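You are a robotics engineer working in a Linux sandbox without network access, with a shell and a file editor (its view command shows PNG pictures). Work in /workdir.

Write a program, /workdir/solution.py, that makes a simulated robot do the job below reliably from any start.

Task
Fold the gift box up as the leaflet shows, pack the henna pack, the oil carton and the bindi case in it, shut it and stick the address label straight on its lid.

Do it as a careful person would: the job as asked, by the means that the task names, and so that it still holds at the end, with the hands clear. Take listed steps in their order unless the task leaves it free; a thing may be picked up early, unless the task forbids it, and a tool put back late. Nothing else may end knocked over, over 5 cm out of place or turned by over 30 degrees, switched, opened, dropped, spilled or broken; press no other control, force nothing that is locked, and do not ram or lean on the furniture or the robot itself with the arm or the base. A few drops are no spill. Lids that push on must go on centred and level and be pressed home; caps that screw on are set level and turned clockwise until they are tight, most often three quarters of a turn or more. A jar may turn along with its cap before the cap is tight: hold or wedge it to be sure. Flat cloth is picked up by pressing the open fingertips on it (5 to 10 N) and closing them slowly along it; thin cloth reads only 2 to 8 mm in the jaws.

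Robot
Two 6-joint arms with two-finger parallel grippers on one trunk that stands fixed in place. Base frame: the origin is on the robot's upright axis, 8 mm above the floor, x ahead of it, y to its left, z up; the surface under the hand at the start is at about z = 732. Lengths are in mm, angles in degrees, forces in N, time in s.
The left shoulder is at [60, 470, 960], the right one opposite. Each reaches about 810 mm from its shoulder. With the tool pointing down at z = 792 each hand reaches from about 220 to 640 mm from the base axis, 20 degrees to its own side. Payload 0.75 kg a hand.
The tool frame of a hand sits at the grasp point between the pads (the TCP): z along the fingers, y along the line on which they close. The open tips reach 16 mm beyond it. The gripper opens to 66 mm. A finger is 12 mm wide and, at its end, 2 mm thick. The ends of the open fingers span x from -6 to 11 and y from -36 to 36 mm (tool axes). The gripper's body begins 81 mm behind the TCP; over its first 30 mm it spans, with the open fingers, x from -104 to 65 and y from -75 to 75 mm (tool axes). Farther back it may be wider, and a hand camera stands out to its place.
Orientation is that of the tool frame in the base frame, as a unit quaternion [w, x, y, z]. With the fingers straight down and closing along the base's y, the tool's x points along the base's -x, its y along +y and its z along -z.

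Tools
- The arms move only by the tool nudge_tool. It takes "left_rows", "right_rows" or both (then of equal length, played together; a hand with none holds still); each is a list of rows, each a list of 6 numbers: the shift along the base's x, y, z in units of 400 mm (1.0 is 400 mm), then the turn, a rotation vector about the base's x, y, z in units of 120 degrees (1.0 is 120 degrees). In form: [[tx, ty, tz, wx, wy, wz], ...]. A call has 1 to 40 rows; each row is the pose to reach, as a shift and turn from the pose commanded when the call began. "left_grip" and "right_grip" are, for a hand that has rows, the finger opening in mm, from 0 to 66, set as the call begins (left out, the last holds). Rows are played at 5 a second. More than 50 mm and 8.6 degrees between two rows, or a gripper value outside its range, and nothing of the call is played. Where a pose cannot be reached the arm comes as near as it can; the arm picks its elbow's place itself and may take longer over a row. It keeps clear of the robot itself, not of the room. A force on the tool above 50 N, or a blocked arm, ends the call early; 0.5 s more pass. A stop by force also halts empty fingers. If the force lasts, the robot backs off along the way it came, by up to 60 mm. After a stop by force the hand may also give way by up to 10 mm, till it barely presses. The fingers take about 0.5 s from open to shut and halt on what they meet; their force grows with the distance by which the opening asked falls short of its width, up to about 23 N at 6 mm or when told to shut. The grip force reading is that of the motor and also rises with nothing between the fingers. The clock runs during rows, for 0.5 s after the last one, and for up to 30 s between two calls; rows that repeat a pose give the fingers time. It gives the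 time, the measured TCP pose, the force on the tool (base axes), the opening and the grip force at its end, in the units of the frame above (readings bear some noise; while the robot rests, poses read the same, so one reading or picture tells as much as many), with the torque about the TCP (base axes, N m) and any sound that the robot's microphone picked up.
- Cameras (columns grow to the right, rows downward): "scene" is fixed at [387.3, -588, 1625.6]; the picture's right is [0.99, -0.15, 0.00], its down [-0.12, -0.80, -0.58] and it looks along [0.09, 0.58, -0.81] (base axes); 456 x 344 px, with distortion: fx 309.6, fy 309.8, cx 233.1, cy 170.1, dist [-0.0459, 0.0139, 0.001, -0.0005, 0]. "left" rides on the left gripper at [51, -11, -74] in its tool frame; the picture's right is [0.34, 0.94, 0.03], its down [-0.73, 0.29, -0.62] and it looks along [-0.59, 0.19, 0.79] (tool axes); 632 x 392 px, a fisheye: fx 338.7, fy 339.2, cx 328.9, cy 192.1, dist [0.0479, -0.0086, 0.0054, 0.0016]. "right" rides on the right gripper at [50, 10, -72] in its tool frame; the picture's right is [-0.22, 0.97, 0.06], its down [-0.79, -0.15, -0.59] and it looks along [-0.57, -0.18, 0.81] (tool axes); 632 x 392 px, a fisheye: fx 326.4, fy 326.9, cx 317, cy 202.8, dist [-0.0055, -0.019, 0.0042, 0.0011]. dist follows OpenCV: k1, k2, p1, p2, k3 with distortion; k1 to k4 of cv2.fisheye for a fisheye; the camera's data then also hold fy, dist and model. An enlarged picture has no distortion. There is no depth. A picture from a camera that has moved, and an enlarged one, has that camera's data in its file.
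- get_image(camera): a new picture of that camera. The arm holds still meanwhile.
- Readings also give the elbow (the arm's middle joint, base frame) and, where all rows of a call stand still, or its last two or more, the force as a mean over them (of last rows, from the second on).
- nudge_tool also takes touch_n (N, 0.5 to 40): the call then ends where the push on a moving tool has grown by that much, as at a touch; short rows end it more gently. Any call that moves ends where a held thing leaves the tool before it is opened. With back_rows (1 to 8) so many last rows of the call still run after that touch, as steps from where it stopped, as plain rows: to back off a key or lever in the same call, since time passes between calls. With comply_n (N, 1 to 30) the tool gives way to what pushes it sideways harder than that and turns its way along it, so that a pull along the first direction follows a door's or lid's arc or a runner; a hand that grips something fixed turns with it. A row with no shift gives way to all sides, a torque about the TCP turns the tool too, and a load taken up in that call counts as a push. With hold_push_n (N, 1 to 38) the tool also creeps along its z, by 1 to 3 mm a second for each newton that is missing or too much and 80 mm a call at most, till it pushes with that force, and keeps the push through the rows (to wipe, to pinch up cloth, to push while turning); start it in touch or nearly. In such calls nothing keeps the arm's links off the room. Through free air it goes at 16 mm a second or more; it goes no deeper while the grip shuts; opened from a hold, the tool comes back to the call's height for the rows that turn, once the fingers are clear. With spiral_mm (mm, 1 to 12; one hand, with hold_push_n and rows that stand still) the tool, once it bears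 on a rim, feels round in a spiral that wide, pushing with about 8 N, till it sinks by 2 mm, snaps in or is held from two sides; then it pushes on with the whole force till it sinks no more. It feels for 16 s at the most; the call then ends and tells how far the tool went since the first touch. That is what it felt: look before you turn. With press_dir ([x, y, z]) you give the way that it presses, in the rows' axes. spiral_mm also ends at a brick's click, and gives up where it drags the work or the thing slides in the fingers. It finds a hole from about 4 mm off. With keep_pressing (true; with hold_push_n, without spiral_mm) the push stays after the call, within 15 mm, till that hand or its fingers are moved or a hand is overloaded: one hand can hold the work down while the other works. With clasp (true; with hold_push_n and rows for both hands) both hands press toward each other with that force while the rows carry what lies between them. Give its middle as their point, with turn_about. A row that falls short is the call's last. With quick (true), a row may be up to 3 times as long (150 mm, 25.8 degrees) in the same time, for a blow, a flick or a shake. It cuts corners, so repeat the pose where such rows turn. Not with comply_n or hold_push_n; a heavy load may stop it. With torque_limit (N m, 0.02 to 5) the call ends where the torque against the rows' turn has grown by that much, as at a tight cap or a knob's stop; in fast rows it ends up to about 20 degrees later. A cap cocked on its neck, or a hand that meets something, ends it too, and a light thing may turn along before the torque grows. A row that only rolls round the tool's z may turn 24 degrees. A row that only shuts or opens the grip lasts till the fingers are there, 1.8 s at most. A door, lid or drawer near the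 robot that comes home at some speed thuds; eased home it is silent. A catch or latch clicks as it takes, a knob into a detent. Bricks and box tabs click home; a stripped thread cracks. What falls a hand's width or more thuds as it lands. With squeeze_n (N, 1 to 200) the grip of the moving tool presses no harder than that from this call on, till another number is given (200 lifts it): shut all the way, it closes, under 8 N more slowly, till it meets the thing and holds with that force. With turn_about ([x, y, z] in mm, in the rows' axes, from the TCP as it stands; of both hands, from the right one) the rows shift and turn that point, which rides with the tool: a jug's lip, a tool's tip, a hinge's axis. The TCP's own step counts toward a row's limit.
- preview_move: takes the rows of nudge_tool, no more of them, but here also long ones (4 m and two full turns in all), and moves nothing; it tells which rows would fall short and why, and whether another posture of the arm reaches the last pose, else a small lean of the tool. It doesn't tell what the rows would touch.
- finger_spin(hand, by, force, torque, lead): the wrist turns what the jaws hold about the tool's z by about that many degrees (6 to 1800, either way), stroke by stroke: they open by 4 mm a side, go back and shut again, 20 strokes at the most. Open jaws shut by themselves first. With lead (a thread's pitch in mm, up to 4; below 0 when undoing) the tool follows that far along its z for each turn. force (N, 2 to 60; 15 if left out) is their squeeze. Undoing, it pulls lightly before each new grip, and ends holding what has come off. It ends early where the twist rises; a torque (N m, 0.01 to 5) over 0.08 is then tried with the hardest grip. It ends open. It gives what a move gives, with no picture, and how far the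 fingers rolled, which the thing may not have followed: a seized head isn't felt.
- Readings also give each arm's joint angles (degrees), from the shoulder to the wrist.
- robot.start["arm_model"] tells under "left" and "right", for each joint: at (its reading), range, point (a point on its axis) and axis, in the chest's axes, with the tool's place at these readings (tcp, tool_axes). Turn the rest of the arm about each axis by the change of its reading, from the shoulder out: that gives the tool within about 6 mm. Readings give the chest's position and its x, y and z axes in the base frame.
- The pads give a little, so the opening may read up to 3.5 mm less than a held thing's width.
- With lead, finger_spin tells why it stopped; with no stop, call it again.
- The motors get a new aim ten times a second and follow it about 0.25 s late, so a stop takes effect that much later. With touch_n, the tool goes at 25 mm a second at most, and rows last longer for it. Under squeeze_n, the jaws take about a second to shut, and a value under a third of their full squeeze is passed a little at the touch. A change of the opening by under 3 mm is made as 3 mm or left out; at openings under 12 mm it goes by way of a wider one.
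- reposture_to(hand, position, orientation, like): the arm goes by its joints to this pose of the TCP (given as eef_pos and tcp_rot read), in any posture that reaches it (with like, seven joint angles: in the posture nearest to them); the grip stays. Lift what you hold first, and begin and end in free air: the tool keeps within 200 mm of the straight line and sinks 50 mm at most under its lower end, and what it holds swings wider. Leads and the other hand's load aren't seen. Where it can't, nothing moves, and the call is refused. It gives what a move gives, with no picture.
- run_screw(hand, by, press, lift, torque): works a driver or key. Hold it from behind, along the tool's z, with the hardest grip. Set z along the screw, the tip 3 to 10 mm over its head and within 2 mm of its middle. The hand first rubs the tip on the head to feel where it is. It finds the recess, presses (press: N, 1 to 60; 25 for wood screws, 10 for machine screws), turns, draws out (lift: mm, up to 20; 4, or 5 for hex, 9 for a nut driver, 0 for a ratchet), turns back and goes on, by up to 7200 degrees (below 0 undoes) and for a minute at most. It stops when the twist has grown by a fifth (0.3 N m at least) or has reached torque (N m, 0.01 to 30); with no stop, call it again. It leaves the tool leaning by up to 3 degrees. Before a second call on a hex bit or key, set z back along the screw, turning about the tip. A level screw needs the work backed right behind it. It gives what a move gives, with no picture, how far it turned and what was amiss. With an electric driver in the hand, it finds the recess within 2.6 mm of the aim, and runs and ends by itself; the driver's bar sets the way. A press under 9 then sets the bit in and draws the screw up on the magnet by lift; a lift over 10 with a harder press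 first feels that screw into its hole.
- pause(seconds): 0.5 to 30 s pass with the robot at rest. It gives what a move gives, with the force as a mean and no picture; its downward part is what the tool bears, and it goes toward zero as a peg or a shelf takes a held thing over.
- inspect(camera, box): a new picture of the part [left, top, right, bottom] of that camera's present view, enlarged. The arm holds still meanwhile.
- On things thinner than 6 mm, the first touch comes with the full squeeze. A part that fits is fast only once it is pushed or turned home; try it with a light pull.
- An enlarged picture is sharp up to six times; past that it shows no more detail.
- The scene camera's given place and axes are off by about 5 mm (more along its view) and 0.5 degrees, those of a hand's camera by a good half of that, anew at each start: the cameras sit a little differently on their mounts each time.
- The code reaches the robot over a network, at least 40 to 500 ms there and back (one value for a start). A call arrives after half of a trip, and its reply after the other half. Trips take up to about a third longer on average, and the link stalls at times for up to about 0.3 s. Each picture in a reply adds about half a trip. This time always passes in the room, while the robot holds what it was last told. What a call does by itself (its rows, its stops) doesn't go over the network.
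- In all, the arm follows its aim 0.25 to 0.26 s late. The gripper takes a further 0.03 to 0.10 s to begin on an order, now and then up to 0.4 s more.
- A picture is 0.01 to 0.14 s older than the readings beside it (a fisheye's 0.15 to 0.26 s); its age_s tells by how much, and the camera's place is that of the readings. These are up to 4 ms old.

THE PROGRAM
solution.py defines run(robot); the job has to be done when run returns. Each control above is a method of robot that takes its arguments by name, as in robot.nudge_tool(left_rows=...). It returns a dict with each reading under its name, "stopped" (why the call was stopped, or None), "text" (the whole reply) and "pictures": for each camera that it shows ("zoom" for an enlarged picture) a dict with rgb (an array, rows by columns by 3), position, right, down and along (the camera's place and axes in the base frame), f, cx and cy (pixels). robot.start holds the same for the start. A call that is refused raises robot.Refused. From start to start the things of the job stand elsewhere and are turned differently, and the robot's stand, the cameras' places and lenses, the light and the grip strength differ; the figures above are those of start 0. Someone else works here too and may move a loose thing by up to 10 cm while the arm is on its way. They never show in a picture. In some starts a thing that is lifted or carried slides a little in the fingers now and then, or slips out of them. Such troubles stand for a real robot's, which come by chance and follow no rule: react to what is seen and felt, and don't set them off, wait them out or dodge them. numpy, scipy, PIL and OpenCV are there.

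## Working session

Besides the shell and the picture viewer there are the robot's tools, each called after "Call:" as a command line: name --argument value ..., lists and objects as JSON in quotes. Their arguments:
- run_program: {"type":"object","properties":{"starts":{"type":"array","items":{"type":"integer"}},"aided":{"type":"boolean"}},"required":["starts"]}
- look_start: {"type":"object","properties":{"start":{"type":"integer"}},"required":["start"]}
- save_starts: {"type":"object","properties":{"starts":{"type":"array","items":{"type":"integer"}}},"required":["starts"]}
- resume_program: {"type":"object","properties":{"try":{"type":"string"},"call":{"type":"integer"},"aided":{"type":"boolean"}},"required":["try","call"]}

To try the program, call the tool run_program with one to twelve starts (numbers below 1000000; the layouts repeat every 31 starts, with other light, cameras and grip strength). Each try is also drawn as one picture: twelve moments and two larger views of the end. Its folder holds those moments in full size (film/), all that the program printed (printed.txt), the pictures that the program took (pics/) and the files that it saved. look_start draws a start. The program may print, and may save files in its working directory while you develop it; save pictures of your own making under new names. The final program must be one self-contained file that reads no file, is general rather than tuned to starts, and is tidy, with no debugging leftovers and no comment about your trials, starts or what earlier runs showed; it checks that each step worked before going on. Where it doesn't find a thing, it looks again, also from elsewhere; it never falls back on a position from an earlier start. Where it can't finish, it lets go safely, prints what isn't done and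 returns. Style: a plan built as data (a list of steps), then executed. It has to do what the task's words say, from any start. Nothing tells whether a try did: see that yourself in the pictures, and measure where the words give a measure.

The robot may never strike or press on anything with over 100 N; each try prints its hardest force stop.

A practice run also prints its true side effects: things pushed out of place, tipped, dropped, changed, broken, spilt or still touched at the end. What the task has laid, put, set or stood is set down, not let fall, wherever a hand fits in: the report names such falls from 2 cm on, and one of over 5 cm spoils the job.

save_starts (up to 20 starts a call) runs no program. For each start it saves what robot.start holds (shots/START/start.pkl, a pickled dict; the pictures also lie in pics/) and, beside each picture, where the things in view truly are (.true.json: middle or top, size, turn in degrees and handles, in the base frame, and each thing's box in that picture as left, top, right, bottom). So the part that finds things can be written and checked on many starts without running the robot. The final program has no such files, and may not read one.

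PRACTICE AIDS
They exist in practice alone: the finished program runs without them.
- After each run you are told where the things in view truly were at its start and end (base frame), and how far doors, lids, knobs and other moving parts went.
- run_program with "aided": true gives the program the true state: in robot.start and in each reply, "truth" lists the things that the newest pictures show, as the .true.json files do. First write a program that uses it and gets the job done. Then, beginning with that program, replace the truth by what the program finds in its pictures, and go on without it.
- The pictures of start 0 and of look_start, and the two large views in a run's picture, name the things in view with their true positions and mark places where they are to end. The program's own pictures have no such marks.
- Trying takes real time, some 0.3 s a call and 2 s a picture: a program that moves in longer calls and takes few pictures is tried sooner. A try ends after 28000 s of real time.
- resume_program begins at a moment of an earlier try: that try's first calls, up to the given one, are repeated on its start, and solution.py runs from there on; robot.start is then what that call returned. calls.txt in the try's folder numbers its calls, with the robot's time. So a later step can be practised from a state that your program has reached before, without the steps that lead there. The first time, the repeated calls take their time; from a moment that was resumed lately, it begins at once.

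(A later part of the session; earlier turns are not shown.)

Call:
run_program --starts '[176,177,178,179,180,181,182,183,184,185,186,187]'

```text
start 176: the program ran to its end; ended at 1801 s after 738 calls; force stops 0; side effects: none; picture: runs/142_start176/film.png
truly, at the start (base frame, mm): gift box middle [277.0, -88.0, 736.0], turned -84.0 degrees; henna pack middle [551.0, 151.0, 751.0], turned -156.0 degrees; gift box inside top [281.0, -88.0, 737.0], turned -84.0 degrees; oil carton middle [528.0, 231.0, 754.0], turned 140.0 degrees; bindi case middle [493.0, 317.0, 751.0], turned 6.0 degrees; address label middle [264.0, -469.0, 810.0], turned -81.0 degrees; gift box left inner wall middle [258.0, 85.0, 736.0], turned to -0.0 degrees (shut 90.0, open 0.0); gift box left wall top middle [261.0, 56.0, 736.0], turned to -0.0 degrees (shut 90.0, open 0.0); gift box left back ear middle [342.0, 27.0, 736.0], turned to 0.0 degrees (shut 90.0, open 0.0); gift box left outer wall middle [265.0, 26.0, 736.0], turned to -0.0 degrees (shut 90.0, open 0.0); gift box left lid wing middle [421.0, 25.0, 736.0], turned to 0.0 degrees (shut 90.0, open 0.0); gift box left front ear middle [189.0, 10.0, 736.0], turned to -0.0 degrees (shut 90.0, open 0.0); gift box front wall middle [200.0, -97.0, 736.0], turned to 0.0 degrees (shut 90.0, open 0.0); gift box back wall middle [355.0, -80.0, 736.0], turned to -0.0 degrees (shut 90.0, open 0.0); gift board middle [524.0, 221.0, 739.0], turned -164.0 degrees; gift box right outer wall middle [290.0, -203.0, 736.0], turned to -0.0 degrees (shut 90.0, open 0.0)
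truly, at the end (base frame, mm): address label middle [387.0, -1.0, 788.0], turned -91.0 degrees; label feeder middle [336.0, -455.0, 772.0], turned -71.0 degrees; gift board middle [524.0, 221.0, 739.0], turned -164.0 degrees; gift box right wall top middle [384.0, -85.0, 789.0], turned to 87.1 degrees (shut 90.0, open 0.0); gift box left wall top middle [387.0, 86.0, 789.0], turned to 89.5 degrees (shut 90.0, open 0.0); gift box right outer wall middle [384.0, -88.0, 763.0], turned to 89.5 degrees (shut 90.0, open 0.0); gift box left outer wall middle [387.0, 89.0, 763.0], turned to 89.5 degrees (shut 90.0, open 0.0); gift box right inner wall middle [384.0, -81.0, 764.0], turned to 92.1 degrees (shut 90.0, open 0.0); gift box right lid wing middle [385.0, -77.0, 767.0], turned to 88.8 degrees (shut 90.0, open 0.0); gift box left inner wall middle [387.0, 82.0, 763.0], turned to 89.7 degrees (shut 90.0, open 0.0); gift box lid middle [386.0, 0.0, 787.0], turned to 91.5 degrees (shut 90.0, open 0.0)
truly, parts that move: gift box left inner wall turns from 90 (shut) to 0 (open) degrees: -0 at the start, -0 to 112.3 on the way, 89.7 at the end; gift box left wall top turns from 90 (shut) to 0 (open) degrees: -0 at the start, -0.6 to 98.7 on the way, 89.5 at the end; gift box left back ear turns from 90 (shut) to 0 (open) degrees: 0 at the start, -5.5 to 155.6 on the way, 89.4 at the end; gift box left outer wall turns from 90 (shut) to 0 (open) degrees: -0 at the start, -0.5 to 90.5 on the way, 89.5 at the end; gift box left lid wing turns from 90 (shut) to 0 (open) degrees: 0 at the start, -10.2 to 149 on the way, 88.8 at the end; gift box left front ear turns from 90 (shut) to 0 (open) degrees: -0 at the start, -2.8 to 153.3 on the way, 89.4 at the end; gift box front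 wall turns from 90 (shut) to 0 (open) degrees: 0 at the start, 0 to 135.9 on the way, 89.3 at the end; gift box back wall turns from 90 (shut) to 0 (open) degrees: -0 at the start, -0 to 111.8 on the way, 91.2 at the end
The box is folded, packed, shut and labelled.

start 177: the program ran to its end; ended at 1695 s after 783 calls; force stops 0; side effects: none; picture: runs/142_start177/film.png
truly, at the start (base frame, mm): gift box middle [338.0, -18.0, 745.0], turned -87.0 degrees; henna pack middle [448.0, 392.0, 761.0], turned -153.0 degrees; gift box inside top [342.0, -17.0, 747.0], turned -87.0 degrees; oil carton middle [503.0, 326.0, 763.0], turned 128.0 degrees; bindi case middle [537.0, 249.0, 761.0], turned -19.0 degrees; address label middle [366.0, -395.0, 819.0], turned -92.0 degrees; gift box right outer wall middle [344.0, -132.0, 745.0], turned to -0.0 degrees (shut 90.0, open 0.0); gift box right wall top middle [345.0, -162.0, 745.0], turned to -0.0 degrees (shut 90.0, open 0.0); gift box right back ear middle [420.0, -121.0, 745.0], turned to 0.0 degrees (shut 90.0, open 0.0); gift box right front ear middle [267.0, -128.0, 745.0], turned to -0.0 degrees (shut 90.0, open 0.0); gift box back wall middle [416.0, -14.0, 745.0], turned to -0.0 degrees (shut 90.0, open 0.0); gift box front wall middle [261.0, -21.0, 745.0], turned to 0.0 degrees (shut 90.0, open 0.0); gift box right inner wall middle [346.0, -191.0, 745.0], turned to -0.0 degrees (shut 90.0, open 0.0); gift box left inner wall middle [330.0, 156.0, 745.0], turned to -0.0 degrees (shut 90.0, open 0.0); gift box right lid wing middle [498.0, -106.0, 745.0], turned to 0.0 degrees (shut 90.0, open 0.0); gift box lid middle [492.0, -10.0, 745.0], turned to -0.0 degrees (shut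 90.0, open 0.0)
truly, at the end (base frame, mm): address label middle [387.0, 4.0, 798.0], turned -88.0 degrees; label feeder middle [410.0, -396.0, 781.0], turned -92.0 degrees; gift board middle [493.0, 324.0, 748.0], turned 21.0 degrees; gift box left wall top middle [384.0, 91.0, 798.0], turned to 94.8 degrees (shut 90.0, open 0.0); gift box right wall top middle [390.0, -79.0, 798.0], turned to 94.8 degrees (shut 90.0, open 0.0); gift box left outer wall middle [383.0, 94.0, 772.0], turned to 89.5 degrees (shut 90.0, open 0.0); gift box right outer wall middle [390.0, -83.0, 772.0], turned to 89.5 degrees (shut 90.0, open 0.0); gift box left inner wall middle [384.0, 87.0, 772.0], turned to 84.4 degrees (shut 90.0, open 0.0); gift box right inner wall middle [390.0, -75.0, 772.0], turned to 84.4 degrees (shut 90.0, open 0.0); gift box right lid wing middle [391.0, -71.0, 777.0], turned to 88.8 degrees (shut 90.0, open 0.0); gift box lid middle [387.0, 6.0, 796.0], turned to 91.5 degrees (shut 90.0, open 0.0)
truly, parts that move: gift box right outer wall turns from 90 (shut) to 0 (open) degrees: -0 at the start, -0.4 to 91.7 on the way, 89.5 at the end; gift box right wall top turns from 90 (shut) to 0 (open) degrees: -0 at the start, -0 to 99 on the way, 94.8 at the end; gift box right back ear turns from 90 (shut) to 0 (open) degrees: 0 at the start, -1.2 to 154.6 on the way, 89.4 at the end; gift box right front ear turns from 90 (shut) to 0 (open) degrees: -0 at the start, -2.8 to 156.8 on the way, 89.4 at the end; gift box back wall turns from 90 (shut) to 0 (open) degrees: -0 at the start, -0 to 106.5 on the way, 91.1 at the end; gift box front wall turns from 90 (shut) to 0 (open) degrees: 0 at the start, 0 to 135.8 on the way, 89.3 at the end; gift box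 right inner wall turns from 90 (shut) to 0 (open) degrees: -0 at the start, -0 to 115.9 on the way, 84.4 at the end; gift box left inner wall turns from 90 (shut) to 0 (open) degrees: -0 at the start, -0 to 111.5 on the way, 84.4 at the end
Trouble at 'pack the oil carton': the oil carton slipped out of the fingers.
Trouble at 'pack the oil carton': the oil carton slipped out of the fingers.
The box is folded, packed, shut and labelled.

start 178: the program ran to its end; ended at 1542 s after 706 calls; force stops 0; side effects: none; picture: runs/142_start178/film.png
truly, at the start (base frame, mm): gift box middle [299.0, 25.0, 747.0], turned -91.0 degrees; henna pack middle [538.0, 309.0, 761.0], turned 143.0 degrees; gift box inside top [303.0, 25.0, 748.0], turned -91.0 degrees; oil carton middle [456.0, 299.0, 764.0], turned 128.0 degrees; bindi case middle [379.0, 245.0, 762.0], turned -65.0 degrees; address label middle [371.0, -414.0, 820.0], turned -90.0 degrees; gift box right outer wall middle [298.0, -90.0, 747.0], turned to -0.0 degrees (shut 90.0, open 0.0); gift box left inner wall middle [300.0, 199.0, 747.0], turned to -0.0 degrees (shut 90.0, open 0.0); gift box right front ear middle [221.0, -82.0, 747.0], turned to -0.0 degrees (shut 90.0, open 0.0); gift box right wall top middle [297.0, -120.0, 747.0], turned to -0.0 degrees (shut 90.0, open 0.0); gift board middle [465.0, 277.0, 749.0], turned -72.0 degrees; gift box left wall top middle [300.0, 170.0, 747.0], turned to -0.0 degrees (shut 90.0, open 0.0); gift box front wall middle [221.0, 25.0, 747.0], turned to 0.0 degrees (shut 90.0, open 0.0); gift box right back ear middle [374.0, -83.0, 747.0], turned to 0.0 degrees (shut 90.0, open 0.0); gift box right inner wall middle [297.0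, -149.0, 747.0], turned to -0.0 degrees (shut 90.0, open 0.0); gift box back wall middle [377.0, 24.0, 747.0], turned to -0.0 degrees (shut 90.0, open 0.0)
truly, at the end (base frame, mm): address label middle [378.0, -3.0, 799.0], turned -91.0 degrees; label feeder middle [415.0, -414.0, 783.0], turned -90.0 degrees; gift board middle [465.0, 277.0, 749.0], turned -72.0 degrees; gift box left wall top middle [377.0, 86.0, 799.0], turned to 94.7 degrees (shut 90.0, open 0.0); gift box right wall top middle [375.0, -85.0, 799.0], turned to 92.2 degrees (shut 90.0, open 0.0); gift box left outer wall middle [377.0, 89.0, 773.0], turned to 89.5 degrees (shut 90.0, open 0.0); gift box right outer wall middle [375.0, -88.0, 773.0], turned to 89.5 degrees (shut 90.0, open 0.0); gift box left inner wall middle [377.0, 82.0, 773.0], turned to 84.5 degrees (shut 90.0, open 0.0); gift box right inner wall middle [375.0, -81.0, 774.0], turned to 87.1 degrees (shut 90.0, open 0.0); gift box right lid wing middle [375.0, -77.0, 778.0], turned to 88.8 degrees (shut 90.0, open 0.0); gift box lid middle [376.0, 1.0, 797.0], turned to 91.5 degrees (shut 90.0, open 0.0); gift box front wall middle [324.0, 1.0, 773.0], turned to 89.3 degrees (shut 90.0, open 0.0)
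truly, parts that move: gift box right outer wall turns from 90 (shut) to 0 (open) degrees: -0 at the start, -0 to 91.2 on the way, 89.5 at the end; gift box left inner wall turns from 90 (shut) to 0 (open) degrees: -0 at the start, -0 to 111.8 on the way, 84.5 at the end; gift box right front ear turns from 90 (shut) to 0 (open) degrees: -0 at the start, -2.7 to 157.8 on the way, 89.4 at the end; gift box right wall top turns from 90 (shut) to 0 (open) degrees: -0 at the start, -0 to 99 on the way, 92.2 at the end; gift box left wall top turns from 90 (shut) to 0 (open) degrees: -0 at the start, -0.6 to 98.9 on the way, 94.7 at the end; gift box front wall turns from 90 (shut) to 0 (open) degrees: 0 at the start, 0 to 135.8 on the way, 89.3 at the end; gift box right back ear turns from 90 (shut) to 0 (open) degrees: 0 at the start, -1 to 150.4 on the way, 89.4 at the end; gift box right inner wall turns from 90 (shut) to 0 (open) degrees: -0 at the start, -0 to 112.7 on the way, 87.1 at the end
The box is folded, packed, shut and labelled.

start 179: the program ran to its end; ended at 1553 s after 754 calls; force stops 3, the hardest at 56 N; side effects: none; picture: runs/142_start179/film.png
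truly, at the start (base frame, mm): gift box middle [281.0, 26.0, 737.0], turned -84.0 degrees; henna pack middle [400.0, 220.0, 753.0], turned -1.0 degrees; gift box inside top [285.0, 26.0, 739.0], turned -84.0 degrees; oil carton middle [406.0, 306.0, 755.0], turned -24.0 degrees; bindi case middle [411.0, 381.0, 752.0], turned -44.0 degrees; address label middle [242.0, -374.0, 811.0], turned -79.0 degrees; gift board middle [404.0, 321.0, 740.0], turned -175.0 degrees; gift box right outer wall middle [292.0, -88.0, 737.0], turned to -0.0 degrees (shut 90.0, open 0.0); gift box right wall top middle [295.0, -118.0, 737.0], turned to -0.0 degrees (shut 90.0, open 0.0); gift box right front ear middle [215.0, -88.0, 737.0], turned to -0.0 degrees (shut 90.0, open 0.0); gift box right inner wall middle [298.0, -147.0, 737.0], turned to -0.0 degrees (shut 90.0, open 0.0); gift box right back ear middle [367.0, -73.0, 737.0], turned to 0.0 degrees (shut 90.0, open 0.0); gift box left lid wing middle [426.0, 137.0, 737.0], turned to 0.0 degrees (shut 90.0, open 0.0); gift box left back ear middle [347.0, 140.0, 737.0], turned to 0.0 degrees (shut 90.0, open 0.0); gift box front wall middle [203.0, 19.0, 737.0], turned to 0.0 degrees (shut 90.0, open 0.0); gift box back wall middle [359.0, 34.0, 737.0], turned to -0.0 degrees (shut 90.0, open 0.0)
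truly, at the end (base frame, mm): address label middle [243.0, -374.0, 811.0], turned -79.0 degrees; label feeder middle [286.0, -366.0, 773.0], turned -79.0 degrees; gift board middle [404.0, 321.0, 740.0], turned -175.0 degrees; gift box left wall top middle [385.0, 88.0, 790.0], turned to 94.8 degrees (shut 90.0, open 0.0); gift box right wall top middle [384.0, -82.0, 790.0], turned to 92.7 degrees (shut 90.0, open 0.0); gift box left outer wall middle [385.0, 92.0, 764.0], turned to 89.5 degrees (shut 90.0, open 0.0); gift box right outer wall middle [383.0, -85.0, 764.0], turned to 89.5 degrees (shut 90.0, open 0.0); gift box left inner wall middle [385.0, 85.0, 764.0], turned to 84.4 degrees (shut 90.0, open 0.0); gift box left lid wing middle [385.0, 81.0, 769.0], turned to 88.8 degrees (shut 90.0, open 0.0); gift box right inner wall middle [384.0, -78.0, 764.0], turned to 86.5 degrees (shut 90.0, open 0.0); gift box right lid wing middle [384.0, -74.0, 769.0], turned to 88.8 degrees (shut 90.0, open 0.0); gift box lid middle [385.0, 3.0, 788.0], turned to 91.5 degrees (shut 90.0, open 0.0)
truly, parts that move: gift box right outer wall turns from 90 (shut) to 0 (open) degrees: -0 at the start, -0 to 91.9 on the way, 89.5 at the end; gift box right wall top turns from 90 (shut) to 0 (open) degrees: -0 at the start, -0 to 97 on the way, 92.7 at the end; gift box right front ear turns from 90 (shut) to 0 (open) degrees: -0 at the start, -5.1 to 155.6 on the way, 89.4 at the end; gift box right inner wall turns from 90 (shut) to 0 (open) degrees: -0 at the start, -0 to 112.9 on the way, 86.5 at the end; gift box right back ear turns from 90 (shut) to 0 (open) degrees: 0 at the start, -1 to 153.9 on the way, 89.4 at the end; gift box left lid wing turns from 90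 (shut) to 0 (open) degrees: 0 at the start, -18.6 to 145.9 on the way, 88.8 at the end; gift box left back ear turns from 90 (shut) to 0 (open) degrees: 0 at the start, -4.6 to 152 on the way, 89.4 at the end; gift box front wall turns from 90 (shut) to 0 (open) degrees: 0 at the start, 0 to 137.1 on the way, 89.3 at the end
Trouble at 'peel the label off its feeder': a hand ran into something.
Trouble at 'peel the label off its feeder': a hand ran into something.
Trouble at 'peel the label off its feeder': a hand ran into something.
Could not peel the label off its feeder: its check failed. Not done: peel the label off its feeder; stick the label on the lid.

start 180: the program ran to its end; ended at 1600 s after 757 calls; force stops 0; side effects: none; picture: runs/142_start180/film.png
truly, at the start (base frame, mm): gift box middle [395.0, 28.0, 737.0], turned -70.0 degrees; henna pack middle [385.0, 317.0, 752.0], turned 1.0 degrees; gift box inside top [399.0, 29.0, 739.0], turned -70.0 degrees; oil carton middle [388.0, 394.0, 754.0], turned 112.0 degrees; bindi case middle [410.0, 483.0, 751.0], turned -5.0 degrees; address label middle [478.0, -308.0, 811.0], turned -66.0 degrees; gift board middle [397.0, 401.0, 739.0], turned 169.0 degrees; gift box left inner wall middle [335.0, 191.0, 737.0], turned to -0.0 degrees (shut 90.0, open 0.0); gift box left wall top middle [345.0, 164.0, 737.0], turned to -0.0 degrees (shut 90.0, open 0.0); gift box left back ear middle [430.0, 155.0, 737.0], turned to 0.0 degrees (shut 90.0, open 0.0); gift box left lid wing middle [508.0, 172.0, 737.0], turned to 0.0 degrees (shut 90.0, open 0.0); gift box front wall middle [322.0, 1.0, 737.0], turned to 0.0 degrees (shut 90.0, open 0.0); gift box left outer wall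 middle [355.0, 136.0, 737.0], turned to -0.0 degrees (shut 90.0, open 0.0); gift box right front ear middle [360.0, -99.0, 737.0], turned to -0.0 degrees (shut 90.0, open 0.0); gift box left front ear middle [286.0, 102.0, 737.0], turned to -0.0 degrees (shut 90.0, open 0.0); gift box right outer wall middle [435.0, -80.0, 737.0], turned to -0.0 degrees (shut 90.0, open 0.0)
truly, at the end (base frame, mm): gift box inside top [374.0, -1.0, 739.0], turned -89.0 degrees; address label middle [371.0, -3.0, 790.0], turned -90.0 degrees; gift board middle [397.0, 401.0, 739.0], turned 169.0 degrees; label feeder middle [518.0, -290.0, 773.0], turned -66.0 degrees; gift box left wall top middle [369.0, 84.0, 790.0], turned to 94.9 degrees (shut 90.0, open 0.0); gift box right wall top middle [371.0, -87.0, 790.0], turned to 91.7 degrees (shut 90.0, open 0.0); gift box left outer wall middle [369.0, 87.0, 764.0], turned to 89.5 degrees (shut 90.0, open 0.0); gift box right outer wall middle [371.0, -90.0, 764.0], turned to 89.5 degrees (shut 90.0, open 0.0); gift box left inner wall middle [369.0, 80.0, 764.0], turned to 84.3 degrees (shut 90.0, open 0.0); gift box right inner wall middle [371.0, -83.0, 764.0], turned to 87.5 degrees (shut 90.0, open 0.0); gift box left lid wing middle [370.0, 76.0, 769.0], turned to 89.5 degrees (shut 90.0, open 0.0); gift box right lid wing middle [372.0, -79.0, 769.0], turned to 88.8 degrees (shut 90.0, open 0.0); gift box lid middle [370.0, -1.0, 788.0], turned to 91.5 degrees (shut 90.0, open 0.0)
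truly, parts that move: gift box left inner wall turns from 90 (shut) to 0 (open) degrees: -0 at the start, -0.1 to 112.1 on the way, 84.3 at the end; gift box left wall top turns from 90 (shut) to 0 (open) degrees: -0 at the start, -0.1 to 99.5 on the way, 94.9 at the end; gift box left back ear turns from 90 (shut) to 0 (open) degrees: 0 at the start, -1 to 154.7 on the way, 89.4 at the end; gift box left lid wing turns from 90 (shut) to 0 (open) degrees: 0 at the start, -2.3 to 150.4 on the way, 89.5 at the end; gift box front wall turns from 90 (shut) to 0 (open) degrees: 0 at the start, 0 to 136.5 on the way, 89.3 at the end; gift box left outer wall turns from 90 (shut) to 0 (open) degrees: -0 at the start, -0 to 90.6 on the way, 89.5 at the end; gift box right front ear turns from 90 (shut) to 0 (open) degrees: -0 at the start, -4 to 164.6 on the way, 89.4 at the end; gift box left front ear turns from 90 (shut) to 0 (open) degrees: -0 at the start, -4 to 154.9 on the way, 89.4 at the end
The box is folded, packed, shut and labelled.

start 181: the program ran to its end; ended at 1515 s after 696 calls; force stops 0; side effects: none; picture: runs/142_start181/film.png
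truly, at the start (base frame, mm): gift box middle [333.0, -7.0, 744.0], turned -83.0 degrees; henna pack middle [343.0, 313.0, 759.0], turned -70.0 degrees; gift box inside top [337.0, -6.0, 745.0], turned -83.0 degrees; oil carton middle [418.0, 336.0, 763.0], turned -152.0 degrees; bindi case middle [521.0, 361.0, 759.0], turned -138.0 degrees; address label middle [377.0, -329.0, 818.0], turned -110.0 degrees; gift board middle [433.0, 339.0, 747.0], turned 103.0 degrees; gift box left lid wing middle [474.0, 109.0, 744.0], turned to 0.0 degrees (shut 90.0, open 0.0); gift box left inner wall middle [310.0, 166.0, 744.0], turned to -0.0 degrees (shut 90.0, open 0.0); gift box left back ear middle [395.0, 109.0, 744.0], turned to 0.0 degrees (shut 90.0, open 0.0); gift box left wall top middle [314.0, 137.0, 744.0], turned to -0.0 degrees (shut 90.0, open 0.0); gift box front wall middle [256.0, -17.0, 744.0], turned to 0.0 degrees (shut 90.0, open 0.0); gift box left outer wall middle [318.0, 107.0, 744.0], turned to -0.0 degrees (shut 90.0, open 0.0); gift box right front ear middle [271.0, -123.0, 744.0], turned to -0.0 degrees (shut 90.0, open 0.0); gift box right outer wall middle [348.0, -121.0, 744.0], turned to -0.0 degrees (shut 90.0, open 0.0); gift box right wall top middle [351.0, -150.0, 744.0], turned to -0.0 degrees (shut 90.0, open 0.0)
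truly, at the end (base frame, mm): address label middle [388.0, -10.0, 797.0], turned -101.0 degrees; label feeder middle [418.0, -344.0, 780.0], turned -110.0 degrees; gift board middle [433.0, 339.0, 747.0], turned 103.0 degrees; gift box right wall top middle [371.0, -93.0, 797.0], turned to 93.3 degrees (shut 90.0, open 0.0); gift box right outer wall middle [370.0, -97.0, 771.0], turned to 89.5 degrees (shut 90.0, open 0.0); gift box right inner wall middle [371.0, -90.0, 771.0], turned to 85.9 degrees (shut 90.0, open 0.0); gift box right lid wing middle [373.0, -86.0, 776.0], turned to 89.3 degrees (shut 90.0, open 0.0); gift box left wall top middle [400.0, 74.0, 797.0], turned to 94.9 degrees (shut 90.0, open 0.0); gift box left outer wall middle [401.0, 78.0, 771.0], turned to 89.5 degrees (shut 90.0, open 0.0); gift box left inner wall middle [399.0, 71.0, 771.0], turned to 84.4 degrees (shut 90.0, open 0.0); gift box lid middle [386.0, -10.0, 795.0], turned to 91.5 degrees (shut 90.0, open 0.0); gift box back wall middle [435.0, -18.0, 771.0], turned to 91.1 degrees (shut 90.0, open 0.0)
truly, parts that move: gift box left lid wing turns from 90 (shut) to 0 (open) degrees: 0 at the start, -16.6 to 146.7 on the way, 88.8 at the end; gift box left inner wall turns from 90 (shut) to 0 (open) degrees: -0 at the start, -0 to 108.2 on the way, 84.4 at the end; gift box left back ear turns from 90 (shut) to 0 (open) degrees: 0 at the start, -5.1 to 151.2 on the way, 89.4 at the end; gift box left wall top turns from 90 (shut) to 0 (open) degrees: -0 at the start, -0.6 to 98.7 on the way, 94.9 at the end; gift box front wall turns from 90 (shut) to 0 (open) degrees: 0 at the start, 0 to 138.1 on the way, 89.3 at the end; gift box left outer wall turns from 90 (shut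) to 0 (open) degrees: -0 at the start, -0.3 to 90.5 on the way, 89.5 at the end; gift box right front ear turns from 90 (shut) to 0 (open) degrees: -0 at the start, -7.1 to 152.3 on the way, 89.4 at the end; gift box right outer wall turns from 90 (shut) to 0 (open) degrees: -0 at the start, -0 to 91.4 on the way, 89.5 at the end
The box is folded, packed, shut and labelled.

start 182: the program ran to its end; ended at 1596 s after 733 calls; force stops 0; side effects: none; picture: runs/142_start182/film.png
truly, at the start (base frame, mm): gift box middle [228.0, -45.0, 740.0], turned -94.0 degrees; henna pack middle [382.0, 217.0, 755.0], turned 88.0 degrees; gift box inside top [232.0, -46.0, 741.0], turned -94.0 degrees; oil carton middle [445.0, 244.0, 757.0], turned 173.0 degrees; bindi case middle [539.0, 259.0, 754.0], turned 95.0 degrees; address label middle [234.0, -447.0, 814.0], turned -121.0 degrees; gift box right lid wing middle [377.0, -151.0, 740.0], turned to 0.0 degrees (shut 90.0, open 0.0); gift box lid middle [382.0, -55.0, 740.0], turned to -0.0 degrees (shut 90.0, open 0.0); gift box tuck flap middle [455.0, -60.0, 740.0], turned to -0.0 degrees (shut 90.0, open 0.0); gift board middle [460.0, 229.0, 742.0], turned 105.0 degrees; gift box right back ear middle [298.0, -157.0, 740.0], turned to 0.0 degrees (shut 90.0, open 0.0); gift box back wall middle [306.0, -50.0, 740.0], turned to -0.0 degrees (shut 90.0, open 0.0); gift box left lid wing middle [389.0, 41.0, 740.0], turned to 0.0 degrees (shut 90.0, open 0.0); gift box left back ear middle [311.0, 57.0, 740.0], turned to 0.0 degrees (shut 90.0, open 0.0); gift box left inner wall middle [239.0, 128.0, 740.0], turned to -0.0 degrees (shut 90.0, open 0.0); gift box left wall top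 middle [237.0, 99.0, 740.0], turned to -0.0 degrees (shut 90.0, open 0.0)
truly, at the end (base frame, mm): address label middle [384.0, -2.0, 792.0], turned -92.0 degrees; label feeder middle [299.0, -490.0, 776.0], turned -131.0 degrees; gift board middle [460.0, 229.0, 742.0], turned 105.0 degrees; gift box right wall top middle [381.0, -90.0, 793.0], turned to 94.8 degrees (shut 90.0, open 0.0); gift box left wall top middle [387.0, 80.0, 793.0], turned to 94.8 degrees (shut 90.0, open 0.0); gift box right outer wall middle [381.0, -93.0, 767.0], turned to 89.5 degrees (shut 90.0, open 0.0); gift box left outer wall middle [387.0, 84.0, 767.0], turned to 89.5 degrees (shut 90.0, open 0.0); gift box right inner wall middle [381.0, -86.0, 767.0], turned to 84.4 degrees (shut 90.0, open 0.0); gift box right lid wing middle [382.0, -82.0, 771.0], turned to 88.8 degrees (shut 90.0, open 0.0); gift box left inner wall middle [387.0, 76.0, 767.0], turned to 84.4 degrees (shut 90.0, open 0.0); gift box left lid wing middle [387.0, 72.0, 771.0], turned to 88.8 degrees (shut 90.0, open 0.0); gift box lid middle [385.0, -5.0, 791.0], turned to 91.5 degrees (shut 90.0, open 0.0)
truly, parts that move: gift box right lid wing turns from 90 (shut) to 0 (open) degrees: 0 at the start, -0.3 to 145.7 on the way, 88.8 at the end; gift box lid turns from 90 (shut) to 0 (open) degrees: -0 at the start, -3.2 to 91.5 on the way, 91.5 at the end; gift box tuck flap turns from 90 (shut) to 0 (open) degrees: -0 at the start, -1 to 120 on the way, 88 at the end; gift box right back ear turns from 90 (shut) to 0 (open) degrees: 0 at the start, -1 to 151.6 on the way, 89.4 at the end; gift box back wall turns from 90 (shut) to 0 (open) degrees: -0 at the start, -0 to 108.9 on the way, 91.2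 at the end; gift box left lid wing turns from 90 (shut) to 0 (open) degrees: 0 at the start, -15.8 to 149 on the way, 88.8 at the end; gift box left back ear turns from 90 (shut) to 0 (open) degrees: 0 at the start, -4.9 to 150.6 on the way, 89.4 at the end; gift box left inner wall turns from 90 (shut) to 0 (open) degrees: -0 at the start, -0 to 111.5 on the way, 84.4 at the end
The box is folded, packed, shut and labelled.

start 183: the program ran to its end; ended at 241 s after 132 calls; force stops 0; side effects: none; picture: runs/142_start183/film.png
truly, at the start (base frame, mm): gift box middle [379.0, -63.0, 735.0], turned -45.0 degrees; henna pack middle [534.0, 266.0, 751.0], turned 18.0 degrees; gift box inside top [382.0, -60.0, 737.0], turned -45.0 degrees; oil carton middle [508.0, 361.0, 753.0], turned -66.0 degrees; bindi case middle [540.0, 429.0, 750.0], turned -88.0 degrees; address label middle [424.0, -343.0, 809.0], turned -92.0 degrees; gift box left front ear middle [249.0, -40.0, 735.0], turned to -0.0 degrees (shut 90.0, open 0.0); gift box front wall middle [324.0, -117.0, 735.0], turned to 0.0 degrees (shut 90.0, open 0.0); gift box left outer wall middle [298.0, 19.0, 735.0], turned to -0.0 degrees (shut 90.0, open 0.0); gift box left wall top middle [277.0, 40.0, 735.0], turned to -0.0 degrees (shut 90.0, open 0.0); gift box left inner wall middle [257.0, 61.0, 735.0], turned to -0.0 degrees (shut 90.0, open 0.0); gift box left back ear middle [358.0, 67.0, 735.0], turned to 0.0 degrees (shut 90.0, open 0.0); gift box right front ear middle [400.0, -193.0, 735.0], turned to -0.0 degrees (shut 90.0, open 0.0); gift box back wall middle [435.0, -8.0, 735.0], turned to -0.0 degrees (shut 90.0, open 0.0); gift box right outer wall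 middle [460.0, -144.0, 735.0], turned to -0.0 degrees (shut 90.0, open 0.0); gift box right wall top middle [481.0, -166.0, 735.0], turned to -0.0 degrees (shut 90.0, open 0.0)
truly, at the end (base frame, mm): gift box middle [371.0, -46.0, 735.0], turned -51.0 degrees; henna pack middle [534.0, 266.0, 751.0], turned 18.0 degrees; gift box inside top [374.0, -43.0, 737.0], turned -51.0 degrees; oil carton middle [508.0, 361.0, 753.0], turned -66.0 degrees; bindi case middle [540.0, 429.0, 750.0], turned -88.0 degrees; address label middle [424.0, -343.0, 809.0], turned -92.0 degrees; label feeder middle [468.0, -344.0, 771.0], turned -92.0 degrees; gift board middle [526.0, 349.0, 738.0], turned 178.0 degrees; gift box right front ear middle [378.0, -177.0, 735.0], turned to 0.0 degrees (shut 90.0, open 0.0); gift box right inner wall middle [480.0, -182.0, 736.0], turned to -0.0 degrees (shut 90.0, open 0.0); gift box right wall top middle [462.0, -159.0, 735.0], turned to 0.1 degrees (shut 90.0, open 0.0); gift box right outer wall middle [443.0, -136.0, 735.0], turned to 0.1 degrees (shut 90.0, open 0.0); gift box left lid wing middle [433.0, 126.0, 735.0], turned to 0.0 degrees (shut 90.0, open 0.0); gift box front wall middle [310.0, -94.0, 735.0], turned to 0.0 degrees (shut 90.0, open 0.0); gift box left back ear middle [364.0, 86.0, 735.0], turned to 0.0 degrees (shut 90.0, open 0.0); gift box left inner wall middle [263.0, 90.0, 735.0], turned to 0.1 degrees (shut 90.0, open 0.0)
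truly, parts that move: gift box left front ear turns from 90 (shut) to 0 (open) degrees: -0 at the start, -0 to -0 on the way, 0 at the end; gift box front wall turns from 90 (shut) to 0 (open) degrees: 0 at the start, 0 to 0 on the way, 0 at the end; gift box left outer wall turns from 90 (shut) to 0 (open) degrees: -0 at the start, -0 to -0 on the way, 0 at the end; gift box left wall top turns from 90 (shut) to 0 (open) degrees: -0 at the start, -0.1 to 0.1 on the way, -0.1 at the end; gift box left inner wall turns from 90 (shut) to 0 (open) degrees: -0 at the start, -0 to 0.2 on the way, 0.1 at the end; gift box left back ear turns from 90 (shut) to 0 (open) degrees: 0 at the start, 0 to 0 on the way, 0 at the end; gift box right front ear turns from 90 (shut) to 0 (open) degrees: -0 at the start, -0 to -0 on the way, 0 at the end; gift box back wall turns from 90 (shut) to 0 (open) degrees: -0 at the start, -0 to -0 on the way, -0 at the end
Trouble at 'make room to fold': the box does not look as it should.
Trouble at 'raise the front wall': the fingertip slid over the card.
Could not raise the front wall: the box does not look as it should. Not done: raise the front wall; crease the front wall; raise the back wall; crease the back wall; fold in the left ears; fold in the right ears; square the front and back walls; raise the right side wall; roll in the right side wall; make room to fold the left side wall; raise the left side wall; roll in the left side wall; press the side walls home; make room to pack; pack the henna pack; pack the oil carton; pack the bindi case; keep the oil carton clear of the lid's wing; make room to shut the lid; bend the lid's wings; crease the lid's left wing; crease the lid's other wing; bend the tuck flap; shut the lid; peel the label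 off its feeder; stick the label on the lid.

start 184: the program ran to its end; ended at 1672 s after 780 calls; force stops 0; side effects: none; picture: runs/142_start184/film.png
truly, at the start (base frame, mm): gift box middle [298.0, 33.0, 742.0], turned -35.0 degrees; henna pack middle [384.0, 481.0, 757.0], turned 138.0 degrees; gift box inside top [300.0, 37.0, 743.0], turned -35.0 degrees; oil carton middle [340.0, 431.0, 759.0], turned 17.0 degrees; bindi case middle [290.0, 383.0, 756.0], turned -24.0 degrees; address label middle [407.0, -298.0, 815.0], turned -51.0 degrees; gift box front wall middle [253.0, -30.0, 742.0], turned to 0.0 degrees (shut 90.0, open 0.0); gift box back wall middle [343.0, 97.0, 742.0], turned to -0.0 degrees (shut 90.0, open 0.0); gift box right outer wall middle [392.0, -33.0, 742.0], turned to -0.0 degrees (shut 90.0, open 0.0); gift box right front ear middle [341.0, -91.0, 742.0], turned to -0.0 degrees (shut 90.0, open 0.0); gift board middle [325.0, 431.0, 744.0], turned -50.0 degrees; gift box left outer wall middle [204.0, 100.0, 742.0], turned to -0.0 degrees (shut 90.0, open 0.0); gift box left front ear middle [166.0, 33.0, 742.0], turned to -0.0 degrees (shut 90.0, open 0.0); gift box right wall top middle [416.0, -50.0, 742.0], turned to -0.0 degrees (shut 90.0, open 0.0); gift box right back ear middle [430.0, 34.0, 742.0], turned to 0.0 degrees (shut 90.0, open 0.0); gift box left back ear middle [255.0, 158.0, 742.0], turned to 0.0 degrees (shut 90.0, open 0.0)
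truly, at the end (base frame, mm): address label middle [393.0, -6.0, 794.0], turned -90.0 degrees; gift board middle [325.0, 431.0, 744.0], turned -50.0 degrees; label feeder middle [442.0, -270.0, 778.0], turned -51.0 degrees; gift box left wall top middle [391.0, 82.0, 794.0], turned to 94.9 degrees (shut 90.0, open 0.0); gift box right wall top middle [391.0, -88.0, 795.0], turned to 88.9 degrees (shut 90.0, open 0.0); gift box left outer wall middle [391.0, 86.0, 768.0], turned to 89.5 degrees (shut 90.0, open 0.0); gift box right outer wall middle [391.0, -92.0, 768.0], turned to 89.5 degrees (shut 90.0, open 0.0); gift box left inner wall middle [391.0, 78.0, 768.0], turned to 84.3 degrees (shut 90.0, open 0.0); gift box right inner wall middle [391.0, -84.0, 769.0], turned to 90.4 degrees (shut 90.0, open 0.0); gift box right lid wing middle [392.0, -80.0, 773.0], turned to 88.8 degrees (shut 90.0, open 0.0); gift box lid middle [392.0, -3.0, 792.0], turned to 91.5 degrees (shut 90.0, open 0.0)
truly, parts that move: gift box front wall turns from 90 (shut) to 0 (open) degrees: 0 at the start, 0 to 136.8 on the way, 89.3 at the end; gift box back wall turns from 90 (shut) to 0 (open) degrees: -0 at the start, -0 to 110.3 on the way, 91.2 at the end; gift box right outer wall turns from 90 (shut) to 0 (open) degrees: -0 at the start, -0.1 to 91.5 on the way, 89.5 at the end; gift box right front ear turns from 90 (shut) to 0 (open) degrees: -0 at the start, -4.6 to 159.8 on the way, 89.4 at the end; gift box left outer wall turns from 90 (shut) to 0 (open) degrees: -0 at the start, -0 to 90.5 on the way, 89.5 at the end; gift box left front ear turns from 90 (shut) to 0 (open) degrees: -0 at the start, -4.6 to 158.6 on the way, 89.4 at the end; gift box right wall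 top turns from 90 (shut) to 0 (open) degrees: -0 at the start, -0.6 to 93.8 on the way, 88.9 at the end; gift box right back ear turns from 90 (shut) to 0 (open) degrees: 0 at the start, -5.4 to 150.8 on the way, 89.4 at the end
The box is folded, packed, shut and labelled.

start 185: the program ran to its end; ended at 1673 s after 733 calls; force stops 0; side effects: none; picture: runs/142_start185/film.png
truly, at the start (base frame, mm): gift box middle [366.0, -70.0, 751.0], turned -100.0 degrees; henna pack middle [472.0, 287.0, 766.0], turned 14.0 degrees; gift box inside top [370.0, -71.0, 752.0], turned -100.0 degrees; oil carton middle [442.0, 353.0, 768.0], turned -123.0 degrees; bindi case middle [399.0, 449.0, 766.0], turned -83.0 degrees; address label middle [446.0, -357.0, 824.0], turned -70.0 degrees; gift board middle [434.0, 364.0, 753.0], turned -164.0 degrees; gift box left inner wall middle [396.0, 101.0, 751.0], turned to -0.0 degrees (shut 90.0, open 0.0); gift box front wall middle [290.0, -57.0, 751.0], turned to 0.0 degrees (shut 90.0, open 0.0); gift box left wall top middle [391.0, 73.0, 751.0], turned to -0.0 degrees (shut 90.0, open 0.0); gift box back wall middle [443.0, -83.0, 751.0], turned to -0.0 degrees (shut 90.0, open 0.0); gift box left outer wall middle [386.0, 43.0, 751.0], turned to -0.0 degrees (shut 90.0, open 0.0); gift box left front ear middle [309.0, 49.0, 751.0], turned to -0.0 degrees (shut 90.0, open 0.0); gift box right outer wall middle [347.0, -183.0, 751.0], turned to -0.0 degrees (shut 90.0, open 0.0); gift box right front ear middle [273.0, -163.0, 751.0], turned to -0.0 degrees (shut 90.0, open 0.0); gift box left back ear middle [460.0, 23.0, 751.0], turned to 0.0 degrees (shut 90.0, open 0.0)
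truly, at the end (base frame, mm): address label middle [385.0, 1.0, 803.0], turned -92.0 degrees; gift board middle [434.0, 364.0, 753.0], turned -164.0 degrees; label feeder middle [487.0, -342.0, 787.0], turned -70.0 degrees; gift box left wall top middle [386.0, 88.0, 804.0], turned to 89.6 degrees (shut 90.0, open 0.0); gift box right wall top middle [381.0, -83.0, 804.0], turned to 88.3 degrees (shut 90.0, open 0.0); gift box left outer wall middle [386.0, 91.0, 777.0], turned to 89.5 degrees (shut 90.0, open 0.0); gift box left inner wall middle [386.0, 84.0, 778.0], turned to 89.6 degrees (shut 90.0, open 0.0); gift box right outer wall middle [380.0, -86.0, 777.0], turned to 89.5 degrees (shut 90.0, open 0.0); gift box right inner wall middle [381.0, -79.0, 778.0], turned to 91.0 degrees (shut 90.0, open 0.0); gift box lid middle [384.0, 2.0, 801.0], turned to 91.5 degrees (shut 90.0, open 0.0); gift box front wall middle [331.0, 4.0, 777.0], turned to 89.3 degrees (shut 90.0, open 0.0); gift box tuck flap middle [334.0, 4.0, 776.0], turned to 88.0 degrees (shut 90.0, open 0.0)
truly, parts that move: gift box left inner wall turns from 90 (shut) to 0 (open) degrees: -0 at the start, -0 to 111.2 on the way, 89.6 at the end; gift box front wall turns from 90 (shut) to 0 (open) degrees: 0 at the start, 0 to 136.4 on the way, 89.3 at the end; gift box left wall top turns from 90 (shut) to 0 (open) degrees: -0 at the start, -0.6 to 98.8 on the way, 89.6 at the end; gift box back wall turns from 90 (shut) to 0 (open) degrees: -0 at the start, -0 to 109.8 on the way, 91.2 at the end; gift box left outer wall turns from 90 (shut) to 0 (open) degrees: -0 at the start, -0 to 90.5 on the way, 89.5 at the end; gift box left front ear turns from 90 (shut) to 0 (open) degrees: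 -0 at the start, -3.7 to 162.2 on the way, 89.4 at the end; gift box right outer wall turns from 90 (shut) to 0 (open) degrees: -0 at the start, -0 to 91.6 on the way, 89.5 at the end; gift box right front ear turns from 90 (shut) to 0 (open) degrees: -0 at the start, -3.7 to 158.5 on the way, 89.4 at the end
Trouble at 'pack the oil carton': the oil carton slipped out of the fingers.
The box is folded, packed, shut and labelled.

start 186: the program ran to its end; ended at 1532 s after 691 calls; force stops 0; side effects: none; picture: runs/142_start186/film.png
truly, at the start (base frame, mm): gift box middle [367.0, 45.0, 734.0], turned -72.0 degrees; henna pack middle [540.0, 341.0, 749.0], turned 67.0 degrees; gift box inside top [371.0, 46.0, 735.0], turned -72.0 degrees; oil carton middle [470.0, 352.0, 752.0], turned 85.0 degrees; bindi case middle [412.0, 369.0, 748.0], turned 121.0 degrees; address label middle [425.0, -357.0, 808.0], turned -62.0 degrees; gift board middle [478.0, 366.0, 736.0], turned -102.0 degrees; gift box left lid wing middle [486.0, 184.0, 734.0], turned to 0.0 degrees (shut 90.0, open 0.0); gift box left back ear middle [407.0, 170.0, 734.0], turned to 0.0 degrees (shut 90.0, open 0.0); gift box left inner wall middle [314.0, 211.0, 734.0], turned to -0.0 degrees (shut 90.0, open 0.0); gift box left wall top middle [323.0, 183.0, 734.0], turned to -0.0 degrees (shut 90.0, open 0.0); gift box left outer wall middle [332.0, 155.0, 734.0], turned to -0.0 degrees (shut 90.0, open 0.0); gift box front wall middle [293.0, 22.0, 734.0], turned to 0.0 degrees (shut 90.0, open 0.0); gift box right front ear middle [326.0, -80.0, 734.0], turned to -0.0 degrees (shut 90.0, open 0.0); gift box lid middle [514.0, 92.0, 734.0], turned to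 -0.0 degrees (shut 90.0, open 0.0); gift box back wall middle [441.0, 69.0, 734.0], turned to -0.0 degrees (shut 90.0, open 0.0)
truly, at the end (base frame, mm): address label middle [382.0, 5.0, 786.0], turned -89.0 degrees; label feeder middle [464.0, -336.0, 770.0], turned -62.0 degrees; gift board middle [478.0, 366.0, 736.0], turned -102.0 degrees; gift box left wall top middle [379.0, 91.0, 787.0], turned to 86.8 degrees (shut 90.0, open 0.0); gift box right wall top middle [381.0, -80.0, 787.0], turned to 94.9 degrees (shut 90.0, open 0.0); gift box left outer wall middle [379.0, 94.0, 761.0], turned to 89.5 degrees (shut 90.0, open 0.0); gift box right outer wall middle [381.0, -83.0, 761.0], turned to 89.5 degrees (shut 90.0, open 0.0); gift box right front ear middle [352.0, -80.0, 759.0], turned to 89.4 degrees (shut 90.0, open 0.0); gift box left inner wall middle [379.0, 87.0, 762.0], turned to 92.4 degrees (shut 90.0, open 0.0); gift box right inner wall middle [381.0, -76.0, 761.0], turned to 84.3 degrees (shut 90.0, open 0.0); gift box right lid wing middle [382.0, -72.0, 765.0], turned to 88.8 degrees (shut 90.0, open 0.0); gift box lid middle [381.0, 6.0, 785.0], turned to 91.5 degrees (shut 90.0, open 0.0)
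truly, parts that move: gift box left lid wing turns from 90 (shut) to 0 (open) degrees: 0 at the start, -0.3 to 151.6 on the way, 88.8 at the end; gift box left back ear turns from 90 (shut) to 0 (open) degrees: 0 at the start, -1.1 to 151.5 on the way, 89.4 at the end; gift box left inner wall turns from 90 (shut) to 0 (open) degrees: -0 at the start, -0 to 109.6 on the way, 92.4 at the end; gift box left wall top turns from 90 (shut) to 0 (open) degrees: -0 at the start, -0 to 99.1 on the way, 86.8 at the end; gift box left outer wall turns from 90 (shut) to 0 (open) degrees: -0 at the start, -0 to 90.5 on the way, 89.5 at the end; gift box front wall turns from 90 (shut) to 0 (open) degrees: 0 at the start, 0 to 136.4 on the way, 89.3 at the end; gift box right front ear turns from 90 (shut) to 0 (open) degrees: -0 at the start, -3.7 to 161.6 on the way, 89.4 at the end; gift box lid turns from 90 (shut) to 0 (open) degrees: -0 at the start, -1.6 to 91.5 on the way, 91.5 at the end
The box is folded, packed, shut and labelled.

start 187: the program ran to its end; ended at 1775 s after 744 calls; force stops 0; side effects: none; picture: runs/142_start187/film.png
truly, at the start (base frame, mm): gift box middle [384.0, 35.0, 745.0], turned -93.0 degrees; henna pack middle [612.0, 349.0, 759.0], turned 135.0 degrees; gift box inside top [388.0, 34.0, 746.0], turned -93.0 degrees; oil carton middle [575.0, 295.0, 761.0], turned 101.0 degrees; bindi case middle [511.0, 272.0, 759.0], turned 57.0 degrees; address label middle [411.0, -401.0, 818.0], turned -70.0 degrees; gift box left inner wall middle [394.0, 208.0, 745.0], turned to -0.0 degrees (shut 90.0, open 0.0); gift box left wall top middle [392.0, 179.0, 745.0], turned to -0.0 degrees (shut 90.0, open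 0.0); gift board middle [562.0, 313.0, 747.0], turned -58.0 degrees; gift box left outer wall middle [390.0, 149.0, 745.0], turned to -0.0 degrees (shut 90.0, open 0.0); gift box right front ear middle [301.0, -68.0, 745.0], turned to -0.0 degrees (shut 90.0, open 0.0); gift box left back ear middle [466.0, 137.0, 745.0], turned to 0.0 degrees (shut 90.0, open 0.0); gift box left front ear middle [313.0, 146.0, 745.0], turned to -0.0 degrees (shut 90.0, open 0.0); gift box right outer wall middle [377.0, -80.0, 745.0], turned to -0.0 degrees (shut 90.0, open 0.0); gift box right wall top middle [376.0, -110.0, 745.0], turned to -0.0 degrees (shut 90.0, open 0.0); gift box right inner wall middle [374.0, -139.0, 745.0], turned to -0.0 degrees (shut 90.0, open 0.0)
truly, at the end (base frame, mm): address label middle [381.0, -7.0, 797.0], turned -91.0 degrees; label feeder middle [452.0, -387.0, 781.0], turned -70.0 degrees; gift board middle [562.0, 313.0, 747.0], turned -58.0 degrees; gift box right wall top middle [378.0, -91.0, 798.0], turned to 89.3 degrees (shut 90.0, open 0.0); gift box left wall top middle [380.0, 79.0, 797.0], turned to 94.9 degrees (shut 90.0, open 0.0); gift box right outer wall middle [378.0, -94.0, 771.0], turned to 89.5 degrees (shut 90.0, open 0.0); gift box right inner wall middle [378.0, -87.0, 772.0], turned to 89.9 degrees (shut 90.0, open 0.0); gift box right lid wing middle [379.0, -83.0, 776.0], turned to 88.8 degrees (shut 90.0, open 0.0); gift box left outer wall middle [380.0, 83.0, 771.0], turned to 89.5 degrees (shut 90.0, open 0.0); gift box left inner wall middle [380.0, 76.0, 771.0], turned to 84.3 degrees (shut 90.0, open 0.0); gift box lid middle [380.0, -6.0, 795.0], turned to 91.5 degrees (shut 90.0, open 0.0); gift box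 front wall middle [327.0, -5.0, 771.0], turned to 89.3 degrees (shut 90.0, open 0.0)
truly, parts that move: gift box left inner wall turns from 90 (shut) to 0 (open) degrees: -0 at the start, -0 to 112.2 on the way, 84.3 at the end; gift box left wall top turns from 90 (shut) to 0 (open) degrees: -0 at the start, -0.6 to 98.4 on the way, 94.9 at the end; gift box left outer wall turns from 90 (shut) to 0 (open) degrees: -0 at the start, -0.3 to 90.5 on the way, 89.5 at the end; gift box right front ear turns from 90 (shut) to 0 (open) degrees: -0 at the start, -5.3 to 156.1 on the way, 89.4 at the end; gift box left back ear turns from 90 (shut) to 0 (open) degrees: 0 at the start, -5.9 to 152.1 on the way, 89.4 at the end; gift box left front ear turns from 90 (shut) to 0 (open) degrees: -0 at the start, -5.3 to 161.6 on the way, 89.4 at the end; gift box right outer wall turns from 90 (shut) to 0 (open) degrees: -0 at the start, -0.1 to 91 on the way, 89.5 at the end; gift box right wall top turns from 90 (shut) to 0 (open) degrees: -0 at the start, -0 to 97.8 on the way, 89.3 at the end
The box is folded, packed, shut and labelled.
```

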